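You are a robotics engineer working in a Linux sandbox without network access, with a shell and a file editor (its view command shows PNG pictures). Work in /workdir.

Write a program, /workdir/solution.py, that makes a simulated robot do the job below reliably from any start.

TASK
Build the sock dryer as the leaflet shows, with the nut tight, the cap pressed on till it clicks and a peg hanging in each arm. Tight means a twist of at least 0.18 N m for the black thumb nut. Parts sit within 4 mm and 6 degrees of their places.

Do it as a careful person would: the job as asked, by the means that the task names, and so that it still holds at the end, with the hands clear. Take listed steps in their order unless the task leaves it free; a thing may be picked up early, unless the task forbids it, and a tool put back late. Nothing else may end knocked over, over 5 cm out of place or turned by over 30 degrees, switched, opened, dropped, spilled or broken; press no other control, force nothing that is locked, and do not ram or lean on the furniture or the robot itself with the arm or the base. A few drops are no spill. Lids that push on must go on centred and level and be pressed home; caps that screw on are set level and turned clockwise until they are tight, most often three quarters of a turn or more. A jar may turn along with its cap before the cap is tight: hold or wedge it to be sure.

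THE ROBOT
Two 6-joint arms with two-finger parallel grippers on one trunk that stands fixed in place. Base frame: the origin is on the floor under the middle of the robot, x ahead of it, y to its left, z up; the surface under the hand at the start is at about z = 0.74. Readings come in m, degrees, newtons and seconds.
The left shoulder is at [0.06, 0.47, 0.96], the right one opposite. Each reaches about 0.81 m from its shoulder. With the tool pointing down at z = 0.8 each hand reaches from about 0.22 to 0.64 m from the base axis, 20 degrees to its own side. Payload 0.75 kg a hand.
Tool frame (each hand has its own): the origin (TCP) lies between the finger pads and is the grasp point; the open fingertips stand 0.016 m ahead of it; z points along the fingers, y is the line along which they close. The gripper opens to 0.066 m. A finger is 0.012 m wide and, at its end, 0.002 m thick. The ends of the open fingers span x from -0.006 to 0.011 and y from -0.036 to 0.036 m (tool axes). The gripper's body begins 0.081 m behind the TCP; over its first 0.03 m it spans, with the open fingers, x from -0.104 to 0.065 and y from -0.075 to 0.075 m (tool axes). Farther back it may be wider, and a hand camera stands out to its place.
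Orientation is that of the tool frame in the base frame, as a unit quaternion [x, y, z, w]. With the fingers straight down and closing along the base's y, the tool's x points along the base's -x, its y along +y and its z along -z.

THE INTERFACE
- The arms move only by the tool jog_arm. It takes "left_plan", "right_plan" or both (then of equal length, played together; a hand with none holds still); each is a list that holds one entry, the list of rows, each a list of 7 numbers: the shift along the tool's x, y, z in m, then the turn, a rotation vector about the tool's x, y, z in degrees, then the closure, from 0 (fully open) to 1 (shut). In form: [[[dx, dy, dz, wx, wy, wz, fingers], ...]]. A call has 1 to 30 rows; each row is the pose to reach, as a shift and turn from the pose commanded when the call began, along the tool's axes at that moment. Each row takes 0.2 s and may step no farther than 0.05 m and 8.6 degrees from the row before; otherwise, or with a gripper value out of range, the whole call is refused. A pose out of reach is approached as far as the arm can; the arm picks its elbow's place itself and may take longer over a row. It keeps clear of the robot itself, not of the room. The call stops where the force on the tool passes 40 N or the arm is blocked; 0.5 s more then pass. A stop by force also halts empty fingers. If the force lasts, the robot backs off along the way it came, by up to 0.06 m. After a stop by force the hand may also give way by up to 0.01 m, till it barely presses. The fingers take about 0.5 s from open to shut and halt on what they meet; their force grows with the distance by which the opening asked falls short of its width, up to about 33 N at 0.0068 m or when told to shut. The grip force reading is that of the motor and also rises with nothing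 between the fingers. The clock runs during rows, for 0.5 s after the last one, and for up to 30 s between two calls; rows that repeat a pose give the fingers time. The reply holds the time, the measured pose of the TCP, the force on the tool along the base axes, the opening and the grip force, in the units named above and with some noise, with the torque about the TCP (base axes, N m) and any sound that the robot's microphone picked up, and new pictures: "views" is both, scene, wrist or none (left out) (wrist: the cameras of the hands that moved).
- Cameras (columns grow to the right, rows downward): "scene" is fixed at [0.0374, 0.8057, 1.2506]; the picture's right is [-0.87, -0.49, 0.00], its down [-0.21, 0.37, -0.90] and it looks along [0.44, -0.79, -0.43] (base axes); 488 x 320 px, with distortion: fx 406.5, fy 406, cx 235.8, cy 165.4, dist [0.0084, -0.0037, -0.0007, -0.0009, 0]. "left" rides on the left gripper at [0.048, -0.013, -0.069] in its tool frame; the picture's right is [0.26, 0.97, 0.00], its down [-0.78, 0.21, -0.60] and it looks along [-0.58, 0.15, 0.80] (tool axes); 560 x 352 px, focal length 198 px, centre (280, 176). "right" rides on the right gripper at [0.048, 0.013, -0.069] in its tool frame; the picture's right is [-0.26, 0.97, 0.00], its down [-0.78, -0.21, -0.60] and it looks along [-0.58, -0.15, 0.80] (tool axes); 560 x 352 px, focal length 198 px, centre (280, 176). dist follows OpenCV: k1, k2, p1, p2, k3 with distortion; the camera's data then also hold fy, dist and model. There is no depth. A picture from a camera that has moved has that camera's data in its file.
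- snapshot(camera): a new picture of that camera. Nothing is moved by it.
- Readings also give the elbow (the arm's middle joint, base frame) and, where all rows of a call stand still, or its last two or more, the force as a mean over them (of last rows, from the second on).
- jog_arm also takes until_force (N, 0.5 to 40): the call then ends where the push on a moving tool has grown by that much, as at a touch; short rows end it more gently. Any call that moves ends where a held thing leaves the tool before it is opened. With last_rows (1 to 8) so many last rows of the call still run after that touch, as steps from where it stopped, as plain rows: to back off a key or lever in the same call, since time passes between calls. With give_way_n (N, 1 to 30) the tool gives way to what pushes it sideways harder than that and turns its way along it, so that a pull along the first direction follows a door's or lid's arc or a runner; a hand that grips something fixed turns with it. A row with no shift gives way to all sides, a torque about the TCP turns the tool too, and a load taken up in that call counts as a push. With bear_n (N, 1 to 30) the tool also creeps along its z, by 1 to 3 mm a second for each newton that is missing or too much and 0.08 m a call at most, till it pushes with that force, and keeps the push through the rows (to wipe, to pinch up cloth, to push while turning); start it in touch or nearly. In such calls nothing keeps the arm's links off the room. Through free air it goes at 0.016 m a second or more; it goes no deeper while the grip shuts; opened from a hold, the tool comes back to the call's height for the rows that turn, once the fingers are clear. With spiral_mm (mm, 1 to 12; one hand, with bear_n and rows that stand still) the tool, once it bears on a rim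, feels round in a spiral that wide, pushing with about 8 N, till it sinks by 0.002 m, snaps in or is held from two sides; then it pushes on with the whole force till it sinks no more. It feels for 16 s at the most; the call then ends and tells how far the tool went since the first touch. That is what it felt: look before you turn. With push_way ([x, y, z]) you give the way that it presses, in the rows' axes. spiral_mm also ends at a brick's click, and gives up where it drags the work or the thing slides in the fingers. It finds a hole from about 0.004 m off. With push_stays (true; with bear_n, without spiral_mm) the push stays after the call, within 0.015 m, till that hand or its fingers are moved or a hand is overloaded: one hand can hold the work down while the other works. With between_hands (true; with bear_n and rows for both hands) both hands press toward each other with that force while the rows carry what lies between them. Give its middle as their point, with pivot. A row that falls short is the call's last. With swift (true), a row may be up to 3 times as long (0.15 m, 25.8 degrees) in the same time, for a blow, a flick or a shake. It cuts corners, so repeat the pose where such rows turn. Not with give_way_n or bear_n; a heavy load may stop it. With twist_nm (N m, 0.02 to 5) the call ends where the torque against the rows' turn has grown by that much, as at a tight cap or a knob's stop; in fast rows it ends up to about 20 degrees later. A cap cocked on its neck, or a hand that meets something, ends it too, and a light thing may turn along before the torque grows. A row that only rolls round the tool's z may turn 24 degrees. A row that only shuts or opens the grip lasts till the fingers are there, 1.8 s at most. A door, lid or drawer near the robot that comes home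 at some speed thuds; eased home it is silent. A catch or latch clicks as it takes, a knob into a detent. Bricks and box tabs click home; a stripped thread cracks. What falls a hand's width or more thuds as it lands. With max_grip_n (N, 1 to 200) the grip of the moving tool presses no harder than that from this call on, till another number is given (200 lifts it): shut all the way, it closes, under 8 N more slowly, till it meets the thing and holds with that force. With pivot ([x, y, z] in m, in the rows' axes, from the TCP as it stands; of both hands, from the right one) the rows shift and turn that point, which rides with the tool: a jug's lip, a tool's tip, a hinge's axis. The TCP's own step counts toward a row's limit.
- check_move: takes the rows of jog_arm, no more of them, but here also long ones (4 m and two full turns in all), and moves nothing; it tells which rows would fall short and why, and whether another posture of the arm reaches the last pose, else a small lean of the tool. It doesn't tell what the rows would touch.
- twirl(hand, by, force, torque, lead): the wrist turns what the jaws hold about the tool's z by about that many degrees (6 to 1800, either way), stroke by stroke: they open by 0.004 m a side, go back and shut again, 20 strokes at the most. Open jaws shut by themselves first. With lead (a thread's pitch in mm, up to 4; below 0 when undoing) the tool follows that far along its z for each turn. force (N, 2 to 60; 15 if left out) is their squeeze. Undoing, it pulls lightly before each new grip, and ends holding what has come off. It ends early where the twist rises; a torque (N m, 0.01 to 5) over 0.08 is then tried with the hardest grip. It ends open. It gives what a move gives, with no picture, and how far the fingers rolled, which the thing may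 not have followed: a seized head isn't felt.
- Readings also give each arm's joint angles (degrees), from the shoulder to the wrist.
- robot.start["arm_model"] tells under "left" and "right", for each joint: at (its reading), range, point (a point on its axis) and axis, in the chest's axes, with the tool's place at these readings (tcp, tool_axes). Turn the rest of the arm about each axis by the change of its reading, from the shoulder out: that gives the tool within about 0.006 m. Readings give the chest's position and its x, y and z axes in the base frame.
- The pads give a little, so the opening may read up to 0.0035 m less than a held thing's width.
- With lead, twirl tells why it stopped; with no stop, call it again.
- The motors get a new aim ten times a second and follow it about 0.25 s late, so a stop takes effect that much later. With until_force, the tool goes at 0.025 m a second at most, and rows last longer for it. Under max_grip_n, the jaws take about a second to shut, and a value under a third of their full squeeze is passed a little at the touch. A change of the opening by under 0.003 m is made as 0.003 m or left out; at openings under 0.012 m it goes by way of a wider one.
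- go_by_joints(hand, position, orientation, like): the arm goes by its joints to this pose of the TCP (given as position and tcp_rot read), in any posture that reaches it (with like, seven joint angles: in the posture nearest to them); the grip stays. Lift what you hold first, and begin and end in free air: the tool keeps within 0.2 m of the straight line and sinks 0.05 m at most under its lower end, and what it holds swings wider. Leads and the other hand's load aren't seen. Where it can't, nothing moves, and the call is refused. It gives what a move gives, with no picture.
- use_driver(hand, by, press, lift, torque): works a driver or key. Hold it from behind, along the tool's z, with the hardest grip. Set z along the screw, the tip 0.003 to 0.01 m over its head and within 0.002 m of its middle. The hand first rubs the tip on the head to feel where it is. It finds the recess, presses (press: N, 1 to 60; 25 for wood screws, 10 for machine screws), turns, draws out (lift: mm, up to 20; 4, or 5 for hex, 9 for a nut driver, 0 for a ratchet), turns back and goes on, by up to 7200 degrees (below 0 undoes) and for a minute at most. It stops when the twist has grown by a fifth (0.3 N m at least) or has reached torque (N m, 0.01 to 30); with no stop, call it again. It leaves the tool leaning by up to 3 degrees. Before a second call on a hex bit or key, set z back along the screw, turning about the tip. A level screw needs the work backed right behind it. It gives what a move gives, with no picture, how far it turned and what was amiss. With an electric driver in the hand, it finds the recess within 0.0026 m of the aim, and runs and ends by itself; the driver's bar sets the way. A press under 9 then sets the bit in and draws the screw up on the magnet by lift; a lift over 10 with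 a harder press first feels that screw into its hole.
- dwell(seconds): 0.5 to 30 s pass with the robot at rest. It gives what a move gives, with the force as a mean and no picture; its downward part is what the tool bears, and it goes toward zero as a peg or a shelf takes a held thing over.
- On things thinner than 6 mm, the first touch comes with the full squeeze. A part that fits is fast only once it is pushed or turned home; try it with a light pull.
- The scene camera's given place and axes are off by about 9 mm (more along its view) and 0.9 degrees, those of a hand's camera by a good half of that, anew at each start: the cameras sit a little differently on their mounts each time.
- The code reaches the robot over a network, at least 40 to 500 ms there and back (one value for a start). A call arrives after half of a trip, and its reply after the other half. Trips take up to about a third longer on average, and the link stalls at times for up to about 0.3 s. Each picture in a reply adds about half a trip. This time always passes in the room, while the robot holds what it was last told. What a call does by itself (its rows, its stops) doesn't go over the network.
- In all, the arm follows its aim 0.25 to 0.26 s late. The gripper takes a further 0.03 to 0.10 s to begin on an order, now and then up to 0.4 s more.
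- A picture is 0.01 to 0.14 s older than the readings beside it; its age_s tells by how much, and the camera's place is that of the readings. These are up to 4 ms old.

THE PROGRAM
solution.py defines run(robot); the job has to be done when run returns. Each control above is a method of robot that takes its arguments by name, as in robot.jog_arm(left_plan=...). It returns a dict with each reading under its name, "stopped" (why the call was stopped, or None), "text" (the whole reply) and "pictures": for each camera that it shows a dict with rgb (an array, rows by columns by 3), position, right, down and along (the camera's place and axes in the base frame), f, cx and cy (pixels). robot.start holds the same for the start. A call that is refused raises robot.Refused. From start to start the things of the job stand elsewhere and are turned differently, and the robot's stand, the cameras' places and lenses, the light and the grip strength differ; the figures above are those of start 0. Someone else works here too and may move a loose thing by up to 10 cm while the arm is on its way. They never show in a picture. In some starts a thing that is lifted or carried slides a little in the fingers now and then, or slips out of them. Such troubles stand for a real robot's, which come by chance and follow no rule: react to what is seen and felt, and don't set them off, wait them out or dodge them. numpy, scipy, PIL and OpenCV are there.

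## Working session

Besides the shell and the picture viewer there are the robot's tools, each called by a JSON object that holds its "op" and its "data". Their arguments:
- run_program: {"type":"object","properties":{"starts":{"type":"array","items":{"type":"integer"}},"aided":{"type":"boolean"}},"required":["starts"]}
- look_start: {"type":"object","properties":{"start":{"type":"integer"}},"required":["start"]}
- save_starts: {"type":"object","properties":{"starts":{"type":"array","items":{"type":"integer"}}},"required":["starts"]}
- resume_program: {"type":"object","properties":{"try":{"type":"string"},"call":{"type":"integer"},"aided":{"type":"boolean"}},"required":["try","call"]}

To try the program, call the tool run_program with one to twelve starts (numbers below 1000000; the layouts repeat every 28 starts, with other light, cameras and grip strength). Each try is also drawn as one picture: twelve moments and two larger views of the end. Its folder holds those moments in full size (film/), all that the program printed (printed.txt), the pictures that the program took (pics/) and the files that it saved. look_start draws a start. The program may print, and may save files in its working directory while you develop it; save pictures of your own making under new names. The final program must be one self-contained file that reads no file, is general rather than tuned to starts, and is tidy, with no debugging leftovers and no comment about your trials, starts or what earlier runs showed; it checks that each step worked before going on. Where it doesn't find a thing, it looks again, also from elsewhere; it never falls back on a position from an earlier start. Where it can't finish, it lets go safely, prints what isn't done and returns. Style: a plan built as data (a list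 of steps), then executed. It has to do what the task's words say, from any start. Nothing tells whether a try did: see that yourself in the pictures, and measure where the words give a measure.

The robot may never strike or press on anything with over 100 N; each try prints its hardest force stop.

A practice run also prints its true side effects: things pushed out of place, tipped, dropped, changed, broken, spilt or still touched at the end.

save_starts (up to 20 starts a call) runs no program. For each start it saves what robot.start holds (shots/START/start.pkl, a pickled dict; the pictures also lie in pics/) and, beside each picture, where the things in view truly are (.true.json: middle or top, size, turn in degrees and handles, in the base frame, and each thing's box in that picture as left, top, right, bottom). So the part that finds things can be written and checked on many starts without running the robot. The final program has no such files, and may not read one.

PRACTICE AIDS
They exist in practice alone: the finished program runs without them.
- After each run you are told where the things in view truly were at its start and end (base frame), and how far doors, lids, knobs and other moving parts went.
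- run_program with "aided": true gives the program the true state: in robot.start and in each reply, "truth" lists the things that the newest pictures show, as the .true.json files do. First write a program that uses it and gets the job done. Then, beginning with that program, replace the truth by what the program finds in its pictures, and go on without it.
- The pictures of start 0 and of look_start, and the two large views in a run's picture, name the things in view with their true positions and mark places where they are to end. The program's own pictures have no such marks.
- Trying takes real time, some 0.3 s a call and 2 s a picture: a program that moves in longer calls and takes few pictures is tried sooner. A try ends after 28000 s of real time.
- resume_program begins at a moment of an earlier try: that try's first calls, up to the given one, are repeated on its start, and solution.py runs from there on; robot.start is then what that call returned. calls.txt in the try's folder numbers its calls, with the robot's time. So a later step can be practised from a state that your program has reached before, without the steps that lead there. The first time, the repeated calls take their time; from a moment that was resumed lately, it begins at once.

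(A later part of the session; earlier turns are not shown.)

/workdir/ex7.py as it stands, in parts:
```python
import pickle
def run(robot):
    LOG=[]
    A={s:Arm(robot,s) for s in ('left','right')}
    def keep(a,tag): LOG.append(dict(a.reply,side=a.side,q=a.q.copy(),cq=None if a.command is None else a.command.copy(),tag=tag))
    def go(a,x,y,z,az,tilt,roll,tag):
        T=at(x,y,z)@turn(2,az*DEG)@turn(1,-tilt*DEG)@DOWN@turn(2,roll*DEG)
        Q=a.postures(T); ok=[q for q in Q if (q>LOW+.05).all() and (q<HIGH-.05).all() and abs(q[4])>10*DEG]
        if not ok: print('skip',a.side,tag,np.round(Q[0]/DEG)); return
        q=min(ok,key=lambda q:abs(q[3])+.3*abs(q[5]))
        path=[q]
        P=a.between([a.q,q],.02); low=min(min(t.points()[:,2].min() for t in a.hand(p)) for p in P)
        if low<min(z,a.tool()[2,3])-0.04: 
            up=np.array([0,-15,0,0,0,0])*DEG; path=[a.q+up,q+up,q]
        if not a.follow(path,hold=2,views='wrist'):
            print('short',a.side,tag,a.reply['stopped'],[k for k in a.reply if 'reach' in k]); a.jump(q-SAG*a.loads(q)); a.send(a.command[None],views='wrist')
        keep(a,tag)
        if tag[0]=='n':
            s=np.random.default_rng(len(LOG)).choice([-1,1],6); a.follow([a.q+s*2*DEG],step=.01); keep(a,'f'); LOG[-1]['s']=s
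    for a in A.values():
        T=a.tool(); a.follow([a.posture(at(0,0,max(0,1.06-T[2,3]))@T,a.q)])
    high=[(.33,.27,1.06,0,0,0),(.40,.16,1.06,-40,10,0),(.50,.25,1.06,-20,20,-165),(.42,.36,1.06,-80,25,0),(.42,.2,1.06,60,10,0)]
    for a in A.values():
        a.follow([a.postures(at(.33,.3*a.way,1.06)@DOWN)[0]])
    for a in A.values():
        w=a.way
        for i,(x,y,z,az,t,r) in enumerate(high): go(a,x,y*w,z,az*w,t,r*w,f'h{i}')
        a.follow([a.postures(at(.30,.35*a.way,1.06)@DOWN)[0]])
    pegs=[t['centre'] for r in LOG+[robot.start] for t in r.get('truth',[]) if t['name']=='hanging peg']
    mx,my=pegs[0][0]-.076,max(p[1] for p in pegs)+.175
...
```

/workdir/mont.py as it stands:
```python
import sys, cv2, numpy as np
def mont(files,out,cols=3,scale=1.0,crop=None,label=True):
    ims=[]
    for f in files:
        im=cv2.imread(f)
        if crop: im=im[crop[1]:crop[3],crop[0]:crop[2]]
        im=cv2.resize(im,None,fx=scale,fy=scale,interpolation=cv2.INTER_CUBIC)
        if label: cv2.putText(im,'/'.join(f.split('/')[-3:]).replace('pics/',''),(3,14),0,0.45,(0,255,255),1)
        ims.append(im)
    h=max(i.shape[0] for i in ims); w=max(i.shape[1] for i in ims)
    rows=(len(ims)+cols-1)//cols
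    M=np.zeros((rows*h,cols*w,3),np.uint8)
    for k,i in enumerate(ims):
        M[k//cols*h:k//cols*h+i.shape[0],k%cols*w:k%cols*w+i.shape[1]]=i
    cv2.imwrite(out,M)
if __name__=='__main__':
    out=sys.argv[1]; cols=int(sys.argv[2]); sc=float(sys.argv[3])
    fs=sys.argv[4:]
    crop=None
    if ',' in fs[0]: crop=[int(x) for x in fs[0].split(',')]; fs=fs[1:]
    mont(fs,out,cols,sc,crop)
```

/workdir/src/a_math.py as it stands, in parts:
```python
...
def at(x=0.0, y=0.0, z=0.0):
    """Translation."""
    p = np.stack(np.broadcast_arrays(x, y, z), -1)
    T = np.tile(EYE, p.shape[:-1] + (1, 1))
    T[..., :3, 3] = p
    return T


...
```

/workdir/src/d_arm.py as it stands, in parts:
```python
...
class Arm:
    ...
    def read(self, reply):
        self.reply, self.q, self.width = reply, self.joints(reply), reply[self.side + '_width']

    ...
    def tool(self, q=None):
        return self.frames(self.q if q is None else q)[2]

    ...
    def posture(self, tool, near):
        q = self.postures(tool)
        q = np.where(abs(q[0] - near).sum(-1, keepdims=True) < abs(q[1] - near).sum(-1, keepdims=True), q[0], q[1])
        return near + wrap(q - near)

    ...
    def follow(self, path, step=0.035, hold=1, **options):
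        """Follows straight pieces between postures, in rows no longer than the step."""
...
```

{"op": "run_program", "data": {"starts": [0,7,19,20,22,26], "aided": true}}

```text
start 0: the program ran to its end; ended at 157 s after 58 calls; force stops 0; side effects: none; picture: runs/011_start0/film.png
truly, at the start (base frame, m): peg dish middle [0.388, 0.349, 0.77], turned -117.0 degrees; mast sleeve middle [0.296, 0.277, 0.77], turned 25.0 degrees; mast sleeve middle [0.618, 0.274, 0.77], turned -71.0 degrees; dryer hub middle [0.339, -0.248, 0.761], turned 121.0 degrees; dryer arm middle [0.529, 0.358, 0.754], turned -111.0 degrees; hanging peg middle [0.561, -0.255, 0.789], turned -90.0 degrees; dryer arm middle [0.534, 0.279, 0.768], turned 0.0 degrees; hanging peg middle [0.561, -0.302, 0.789], turned -90.0 degrees; dryer arm middle [0.399, 0.18, 0.757], turned -171.0 degrees; hanging peg middle [0.561, -0.349, 0.789], turned -90.0 degrees; dryer arm middle [0.534, 0.187, 0.768], turned 0.0 degrees; hanging peg middle [0.561, -0.396, 0.789], turned -90.0 degrees; dryer arm middle [0.651, 0.099, 0.748], turned -77.0 degrees; hanging peg middle [0.561, -0.443, 0.789], turned -90.0 degrees; dryer arm middle [0.534, 0.095, 0.768], turned 0.0 degrees; hanging peg middle [0.561, -0.49, 0.789], turned -90.0 degrees
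truly, at the end (base frame, m): peg dish middle [0.388, 0.349, 0.77], turned -117.0 degrees; mast sleeve middle [0.296, 0.277, 0.77], turned 25.0 degrees; mast sleeve middle [0.618, 0.274, 0.77], turned -71.0 degrees; dryer hub middle [0.339, -0.248, 0.761], turned 121.0 degrees; dryer arm middle [0.529, 0.358, 0.754], turned -111.0 degrees; hanging peg middle [0.561, -0.255, 0.789], turned -90.0 degrees; dryer arm middle [0.534, 0.279, 0.768], turned 0.0 degrees; hanging peg middle [0.561, -0.302, 0.789], turned -90.0 degrees; dryer arm middle [0.399, 0.18, 0.757], turned -171.0 degrees; hanging peg middle [0.561, -0.349, 0.789], turned -90.0 degrees; dryer arm middle [0.534, 0.187, 0.768], turned 0.0 degrees; hanging peg middle [0.561, -0.396, 0.789], turned -90.0 degrees; dryer arm middle [0.651, 0.099, 0.748], turned -77.0 degrees; hanging peg middle [0.561, -0.443, 0.789], turned -90.0 degrees; dryer arm middle [0.534, 0.095, 0.768], turned 0.0 degrees; hanging peg middle [0.561, -0.49, 0.789], turned -90.0 degrees
skip left h2 [ -28.   13.   76.    3.   72. -173.]
skip right h2 [ 28.  13.  76.  -3.  72. 173.]

start 7: the program crashed; ended at 3 s after 3 calls; force stops 0; side effects: none; picture: runs/011_start7/film.png
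truly, at the start (base frame, m): peg dish middle [0.324, 0.323, 0.77], turned 152.0 degrees; mast sleeve middle [0.297, 0.474, 0.761], turned 63.0 degrees; mast sleeve middle [0.61, 0.297, 0.761], turned 2.0 degrees; dryer hub middle [0.443, -0.241, 0.761], turned -107.0 degrees; dryer arm middle [0.484, 0.425, 0.768], turned 0.0 degrees; hanging peg middle [0.511, -0.155, 0.789], turned -90.0 degrees; dryer arm middle [0.456, 0.497, 0.749], turned 1.0 degrees; hanging peg middle [0.511, -0.202, 0.789], turned -90.0 degrees; dryer arm middle [0.484, 0.333, 0.768], turned 0.0 degrees; hanging peg middle [0.511, -0.249, 0.789], turned -90.0 degrees; dryer arm middle [0.484, 0.287, 0.768], turned 0.0 degrees; hanging peg middle [0.511, -0.296, 0.789], turned -90.0 degrees; dryer arm middle [0.484, 0.241, 0.768], turned 0.0 degrees; hanging peg middle [0.511, -0.343, 0.789], turned -90.0 degrees; dryer arm middle [0.594, 0.206, 0.749], turned -82.0 degrees; hanging peg middle [0.511, -0.39, 0.789], turned -90.0 degrees
truly, at the end (base frame, m): peg dish middle [0.324, 0.323, 0.77], turned 152.0 degrees; mast sleeve middle [0.297, 0.474, 0.761], turned 63.0 degrees; mast sleeve middle [0.61, 0.297, 0.761], turned 2.0 degrees; dryer hub middle [0.443, -0.241, 0.761], turned -107.0 degrees; dryer arm middle [0.484, 0.425, 0.768], turned 0.0 degrees; hanging peg middle [0.511, -0.155, 0.789], turned -90.0 degrees; dryer arm middle [0.456, 0.497, 0.749], turned 1.0 degrees; hanging peg middle [0.511, -0.202, 0.789], turned -90.0 degrees; dryer arm middle [0.484, 0.333, 0.768], turned 0.0 degrees; hanging peg middle [0.511, -0.249, 0.789], turned -90.0 degrees; dryer arm middle [0.484, 0.287, 0.768], turned 0.0 degrees; hanging peg middle [0.511, -0.296, 0.789], turned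 -90.0 degrees; dryer arm middle [0.484, 0.241, 0.768], turned 0.0 degrees; hanging peg middle [0.511, -0.343, 0.789], turned -90.0 degrees; dryer arm middle [0.594, 0.206, 0.749], turned -82.0 degrees; hanging peg middle [0.511, -0.39, 0.789], turned -90.0 degrees
  r = _umath_linalg.det(a, signature=signature)
Traceback (most recent call last):
  File "solution.py", line 460, in run
    T=a.tool(); a.follow([a.posture(at(0,0,max(0,1.06-T[2,3]))@T,a.q)])
                ~~~~~~~~^^^^^^^^^^^^^^^^^^^^^^^^^^^^^^^^^^^^^^^^^^^^^^^
  File "solution.py", line 417, in follow
    path = self.between([self.q, *path], step)[1:]
           ~~~~~~~~~~~~^^^^^^^^^^^^^^^^^^^^^^^
  File "solution.py", line 427, in between
    shift, angle = apart(tools[:-1], tools[1:])
                   ~~~~~^^^^^^^^^^^^^^^^^^^^^^^
  File "solution.py", line 59, in apart
    d = six(inv(A) @ B)
  File "solution.py", line 40, in six
    w = Rotation.from_matrix(T[..., :3, :3].reshape(-1, 3, 3)).as_rotvec()
        ~~~~~~~~~~~~~~~~~~~~^^^^^^^^^^^^^^^^^^^^^^^^^^^^^^^^^^
  File "scipy/spatial/transform/_rotation.pyx", line 1159, in scipy.spatial.transform._rotation.Rotation.from_matrix
numpy.linalg.LinAlgError: SVD did not converge

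start 19: the program ran to its end; ended at 177 s after 56 calls; force stops 0; side effects: none; picture: runs/011_start19/film.png
truly, at the start (base frame, m): peg dish middle [0.37, 0.333, 0.77], turned -60.0 degrees; mast sleeve middle [0.32, 0.17, 0.77], turned 114.0 degrees; mast sleeve middle [0.371, 0.105, 0.77], turned -90.0 degrees; dryer hub middle [0.437, -0.244, 0.761], turned -171.0 degrees; dryer arm middle [0.517, 0.397, 0.756], turned -11.0 degrees; dryer arm middle [0.534, 0.279, 0.768], turned 0.0 degrees; hanging peg middle [0.561, -0.302, 0.789], turned -90.0 degrees; dryer arm middle [0.534, 0.233, 0.768], turned 0.0 degrees; hanging peg middle [0.561, -0.349, 0.789], turned -90.0 degrees; dryer arm middle [0.534, 0.187, 0.768], turned 0.0 degrees; hanging peg middle [0.561, -0.396, 0.789], turned -90.0 degrees; dryer arm middle [0.635, 0.277, 0.749], turned 105.0 degrees; hanging peg middle [0.561, -0.443, 0.789], turned -90.0 degrees; dryer arm middle [0.656, 0.156, 0.749], turned 123.0 degrees; hanging peg middle [0.561, -0.49, 0.789], turned -90.0 degrees; clamp disc middle [0.501, -0.373, 0.753], turned 98.0 degrees
truly, at the end (base frame, m): peg dish middle [0.37, 0.333, 0.77], turned -60.0 degrees; mast sleeve middle [0.32, 0.17, 0.77], turned 114.0 degrees; mast sleeve middle [0.371, 0.105, 0.77], turned -90.0 degrees; dryer hub middle [0.437, -0.244, 0.761], turned -171.0 degrees; dryer arm middle [0.517, 0.397, 0.756], turned -11.0 degrees; hanging peg middle [0.561, -0.255, 0.789], turned -90.0 degrees; dryer arm middle [0.534, 0.279, 0.768], turned 0.0 degrees; hanging peg middle [0.561, -0.302, 0.789], turned -90.0 degrees; dryer arm middle [0.534, 0.233, 0.768], turned 0.0 degrees; hanging peg middle [0.561, -0.349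, 0.789], turned -90.0 degrees; dryer arm middle [0.534, 0.187, 0.768], turned 0.0 degrees; hanging peg middle [0.561, -0.396, 0.789], turned -90.0 degrees; dryer arm middle [0.635, 0.277, 0.749], turned 105.0 degrees; hanging peg middle [0.561, -0.443, 0.789], turned -90.0 degrees; dryer arm middle [0.656, 0.156, 0.749], turned 123.0 degrees; hanging peg middle [0.561, -0.49, 0.789], turned -90.0 degrees
skip left h2 [ -28.   13.   76.    3.   72. -173.]
skip right h2 [ 28.  13.  76.  -3.  72. 173.]

start 20: the program ran to its end; ended at 155 s after 56 calls; force stops 0; side effects: none; picture: runs/011_start20/film.png
truly, at the start (base frame, m): peg dish middle [0.391, 0.316, 0.769], turned -133.0 degrees; mast sleeve middle [0.323, 0.218, 0.77], turned -73.0 degrees; mast sleeve middle [0.662, 0.125, 0.752], turned 81.0 degrees; dryer hub middle [0.422, -0.352, 0.761], turned -17.0 degrees; dryer arm middle [0.548, 0.327, 0.748], turned 12.0 degrees; hanging peg middle [0.561, -0.305, 0.789], turned -90.0 degrees; dryer arm middle [0.534, 0.229, 0.768], turned 0.0 degrees; hanging peg middle [0.561, -0.352, 0.789], turned -90.0 degrees; dryer arm middle [0.367, 0.126, 0.757], turned 119.0 degrees; hanging peg middle [0.561, -0.399, 0.789], turned -90.0 degrees; dryer arm middle [0.519, 0.172, 0.768], turned 11.0 degrees; hanging peg middle [0.561, -0.446, 0.789], turned -90.0 degrees; dryer arm middle [0.534, 0.091, 0.768], turned 0.0 degrees; hanging peg middle [0.561, -0.493, 0.789], turned -90.0 degrees; dryer arm middle [0.534, 0.045, 0.768], turned 0.0 degrees; hanging peg middle [0.561, -0.54, 0.789], turned -90.0 degrees
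truly, at the end (base frame, m): peg dish middle [0.391, 0.316, 0.769], turned -133.0 degrees; mast sleeve middle [0.662, 0.125, 0.752], turned 81.0 degrees; dryer hub middle [0.422, -0.352, 0.761], turned -17.0 degrees; dryer arm middle [0.548, 0.327, 0.748], turned 12.0 degrees; hanging peg middle [0.561, -0.305, 0.789], turned -90.0 degrees; dryer arm middle [0.534, 0.229, 0.768], turned 0.0 degrees; hanging peg middle [0.561, -0.352, 0.789], turned -90.0 degrees; dryer arm middle [0.367, 0.126, 0.757], turned 119.0 degrees; hanging peg middle [0.561, -0.399, 0.789], turned -90.0 degrees; dryer arm middle [0.519, 0.172, 0.768], turned 11.0 degrees; hanging peg middle [0.561, -0.446, 0.789], turned -90.0 degrees; dryer arm middle [0.534, 0.091, 0.768], turned 0.0 degrees; hanging peg middle [0.561, -0.493, 0.789], turned -90.0 degrees; dryer arm middle [0.534, 0.045, 0.768], turned 0.0 degrees; hanging peg middle [0.561, -0.54, 0.789], turned -90.0 degrees; clamp disc middle [0.436, -0.43, 0.753], turned -90.0 degrees
skip left h2 [ -28.   13.   76.    3.   72. -173.]
skip right h2 [ 28.  13.  76.  -3.  72. 173.]
skip left n4 [nan nan nan nan nan nan]

start 22: the program crashed; ended at 3 s after 3 calls; force stops 0; side effects: none; picture: runs/011_start22/film.png
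truly, at the start (base frame, m): peg dish middle [0.44, 0.404, 0.77], turned -91.0 degrees; mast sleeve middle [0.376, 0.28, 0.77], turned 124.0 degrees; mast sleeve middle [0.702, 0.212, 0.761], turned -70.0 degrees; dryer hub middle [0.513, -0.167, 0.761], turned 133.0 degrees; dryer arm middle [0.604, 0.455, 0.757], turned -7.0 degrees; hanging peg middle [0.611, -0.155, 0.789], turned -90.0 degrees; dryer arm middle [0.584, 0.379, 0.768], turned 0.0 degrees; hanging peg middle [0.611, -0.202, 0.789], turned -90.0 degrees; dryer arm middle [0.461, 0.476, 0.748], turned 0.0 degrees; hanging peg middle [0.611, -0.249, 0.789], turned -90.0 degrees; dryer arm middle [0.584, 0.287, 0.768], turned 0.0 degrees; hanging peg middle [0.611, -0.296, 0.789], turned -90.0 degrees; dryer arm middle [0.58, 0.197, 0.758], turned 98.0 degrees; hanging peg middle [0.611, -0.343, 0.789], turned -90.0 degrees; dryer arm middle [0.713, 0.357, 0.756], turned -72.0 degrees; hanging peg middle [0.611, -0.39, 0.789], turned -90.0 degrees
truly, at the end (base frame, m): peg dish middle [0.44, 0.404, 0.77], turned -91.0 degrees; mast sleeve middle [0.376, 0.28, 0.77], turned 124.0 degrees; mast sleeve middle [0.702, 0.212, 0.761], turned -70.0 degrees; dryer hub middle [0.513, -0.167, 0.761], turned 133.0 degrees; dryer arm middle [0.604, 0.455, 0.757], turned -7.0 degrees; hanging peg middle [0.611, -0.155, 0.789], turned -90.0 degrees; dryer arm middle [0.584, 0.379, 0.768], turned 0.0 degrees; hanging peg middle [0.611, -0.202, 0.789], turned -90.0 degrees; dryer arm middle [0.461, 0.476, 0.748], turned 0.0 degrees; hanging peg middle [0.611, -0.249, 0.789], turned -90.0 degrees; dryer arm middle [0.584, 0.287, 0.768], turned 0.0 degrees; hanging peg middle [0.611, -0.296, 0.789], turned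 -90.0 degrees; dryer arm middle [0.58, 0.197, 0.758], turned 98.0 degrees; hanging peg middle [0.611, -0.343, 0.789], turned -90.0 degrees; dryer arm middle [0.713, 0.357, 0.756], turned -72.0 degrees; hanging peg middle [0.611, -0.39, 0.789], turned -90.0 degrees
  r = _umath_linalg.det(a, signature=signature)
Traceback (most recent call last):
  File "solution.py", line 460, in run
    T=a.tool(); a.follow([a.posture(at(0,0,max(0,1.06-T[2,3]))@T,a.q)])
                ~~~~~~~~^^^^^^^^^^^^^^^^^^^^^^^^^^^^^^^^^^^^^^^^^^^^^^^
  File "solution.py", line 417, in follow
    path = self.between([self.q, *path], step)[1:]
           ~~~~~~~~~~~~^^^^^^^^^^^^^^^^^^^^^^^
  File "solution.py", line 427, in between
    shift, angle = apart(tools[:-1], tools[1:])
                   ~~~~~^^^^^^^^^^^^^^^^^^^^^^^
  File "solution.py", line 59, in apart
    d = six(inv(A) @ B)
  File "solution.py", line 40, in six
    w = Rotation.from_matrix(T[..., :3, :3].reshape(-1, 3, 3)).as_rotvec()
        ~~~~~~~~~~~~~~~~~~~~^^^^^^^^^^^^^^^^^^^^^^^^^^^^^^^^^^
  File "scipy/spatial/transform/_rotation.pyx", line 1159, in scipy.spatial.transform._rotation.Rotation.from_matrix
numpy.linalg.LinAlgError: SVD did not converge

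start 26: the program crashed; ended at 3 s after 3 calls; force stops 0; side effects: none; picture: runs/011_start26/film.png
truly, at the start (base frame, m): peg dish middle [0.4, 0.346, 0.77], turned -94.0 degrees; mast sleeve middle [0.48, 0.304, 0.77], turned -111.0 degrees; mast sleeve middle [0.432, 0.227, 0.77], turned -175.0 degrees; dryer hub middle [0.595, -0.144, 0.761], turned 43.0 degrees; dryer arm middle [0.633, 0.402, 0.768], turned -167.0 degrees; hanging peg middle [0.661, -0.155, 0.789], turned -90.0 degrees; dryer arm middle [0.548, 0.358, 0.757], turned 92.0 degrees; hanging peg middle [0.661, -0.202, 0.789], turned -90.0 degrees; dryer arm middle [0.634, 0.333, 0.768], turned 0.0 degrees; hanging peg middle [0.661, -0.249, 0.789], turned -90.0 degrees; dryer arm middle [0.634, 0.287, 0.768], turned 0.0 degrees; hanging peg middle [0.661, -0.296, 0.789], turned -90.0 degrees; dryer arm middle [0.54, 0.497, 0.748], turned 29.0 degrees; hanging peg middle [0.661, -0.343, 0.789], turned -90.0 degrees; dryer arm middle [0.737, 0.331, 0.749], turned 93.0 degrees; hanging peg middle [0.661, -0.39, 0.789], turned -90.0 degrees
truly, at the end (base frame, m): peg dish middle [0.4, 0.346, 0.77], turned -94.0 degrees; mast sleeve middle [0.48, 0.304, 0.77], turned -111.0 degrees; mast sleeve middle [0.432, 0.227, 0.77], turned -175.0 degrees; dryer hub middle [0.595, -0.144, 0.761], turned 43.0 degrees; dryer arm middle [0.633, 0.402, 0.768], turned -167.0 degrees; hanging peg middle [0.661, -0.155, 0.789], turned -90.0 degrees; dryer arm middle [0.548, 0.358, 0.757], turned 92.0 degrees; hanging peg middle [0.661, -0.202, 0.789], turned -90.0 degrees; dryer arm middle [0.634, 0.333, 0.768], turned 0.0 degrees; hanging peg middle [0.661, -0.249, 0.789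], turned -90.0 degrees; dryer arm middle [0.634, 0.287, 0.768], turned 0.0 degrees; hanging peg middle [0.661, -0.296, 0.789], turned -90.0 degrees; dryer arm middle [0.54, 0.497, 0.748], turned 29.0 degrees; hanging peg middle [0.661, -0.343, 0.789], turned -90.0 degrees; dryer arm middle [0.737, 0.331, 0.749], turned 93.0 degrees; hanging peg middle [0.661, -0.39, 0.789], turned -90.0 degrees
  r = _umath_linalg.det(a, signature=signature)
Traceback (most recent call last):
  File "solution.py", line 460, in run
    T=a.tool(); a.follow([a.posture(at(0,0,max(0,1.06-T[2,3]))@T,a.q)])
                ~~~~~~~~^^^^^^^^^^^^^^^^^^^^^^^^^^^^^^^^^^^^^^^^^^^^^^^
  File "solution.py", line 417, in follow
    path = self.between([self.q, *path], step)[1:]
           ~~~~~~~~~~~~^^^^^^^^^^^^^^^^^^^^^^^
  File "solution.py", line 427, in between
    shift, angle = apart(tools[:-1], tools[1:])
                   ~~~~~^^^^^^^^^^^^^^^^^^^^^^^
  File "solution.py", line 59, in apart
    d = six(inv(A) @ B)
  File "solution.py", line 40, in six
    w = Rotation.from_matrix(T[..., :3, :3].reshape(-1, 3, 3)).as_rotvec()
        ~~~~~~~~~~~~~~~~~~~~^^^^^^^^^^^^^^^^^^^^^^^^^^^^^^^^^^
  File "scipy/spatial/transform/_rotation.pyx", line 1159, in scipy.spatial.transform._rotation.Rotation.from_matrix
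numpy.linalg.LinAlgError: SVD did not converge
```

```bash
cd /workdir; ls runs/011_start22/pics | grep png | tr '\n' ' '; python3 mont.py v/a.png 4 0.75 $(ls runs/011_start22/pics/*_left.png runs/011_start22/pics/*_right.png | sort | tail -n +3 | head -24)
```

```text
000_left.png 000_right.png 000_scene.png Traceback (most recent call last):
  File "/workdir/mont.py", line 20, in <module>
    if ',' in fs[0]: crop=[int(x) for x in fs[0].split(',')]; fs=fs[1:]
              ~~^^^
IndexError: list index out of range
```

View /workdir/v/a.png

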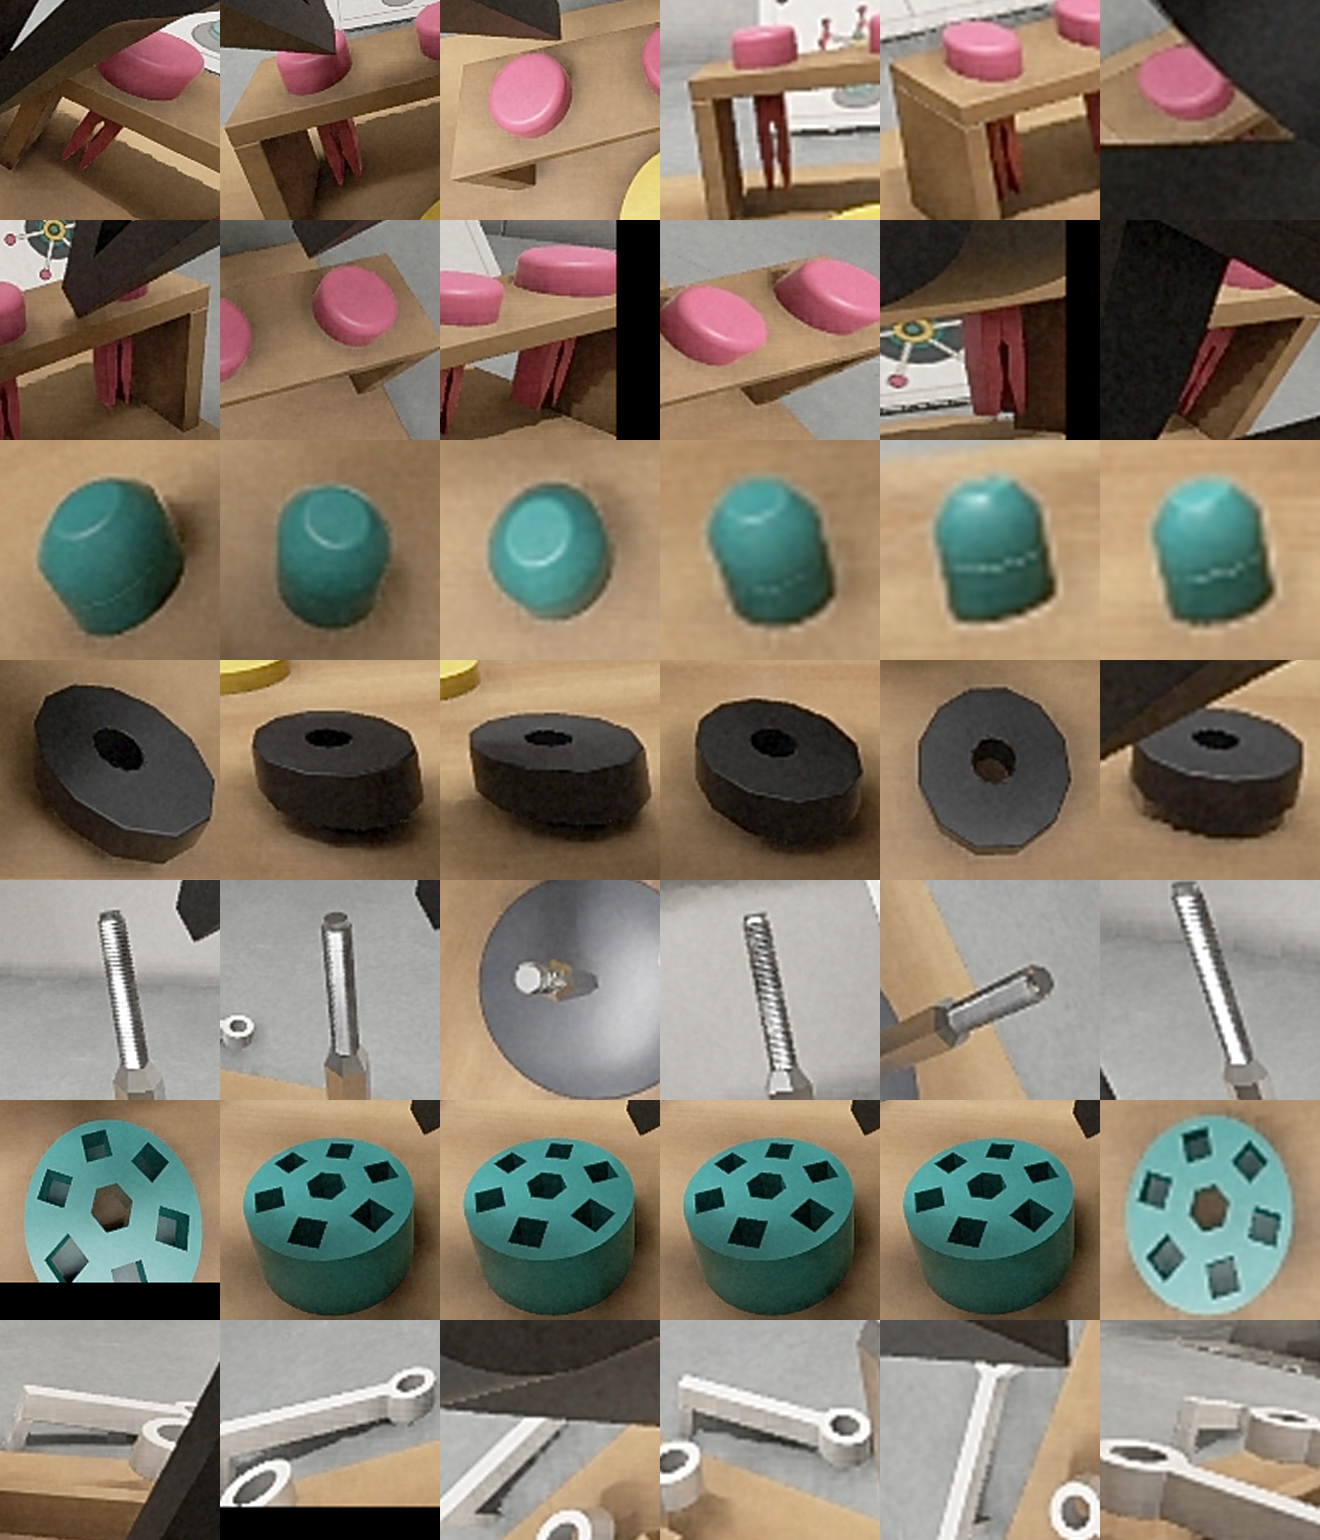

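```bash
cd /workdir; python3 - <<'E'
s=open('ex7.py').read()
s=s.replace("T=a.tool(); a.follow([a.posture(at(0,0,max(0,1.06-T[2,3]))@T,a.q)])","T=a.tool(); a.follow([a.q-np.array([0,1,0,0,0,0])*max(0.01,1.06-T[2,3])/.5])")
s=s.replace("(.50,.25,1.06,-20,20,-165)","(.50,.25,1.06,-20,20,-150)")
s=s.replace("def run(robot):","def run(robot):\n    try: run2(robot)\n    except Exception:\n        import traceback; print(traceback.format_exc(-2)[-400:])\ndef run2(robot):")
open('ex7.py','w').write(s)
E
cat src/a_math.py src/b_shapes.py src/c_models.py src/d_arm.py ex7.py > solution.py; python3 mont.py v/a.png 4 0.72 $(ls runs/011_start19/pics/*_left.png runs/011_start19/pics/*_right.png | sort | tail -n +3 | head -24)
```

```text
(no output)
```

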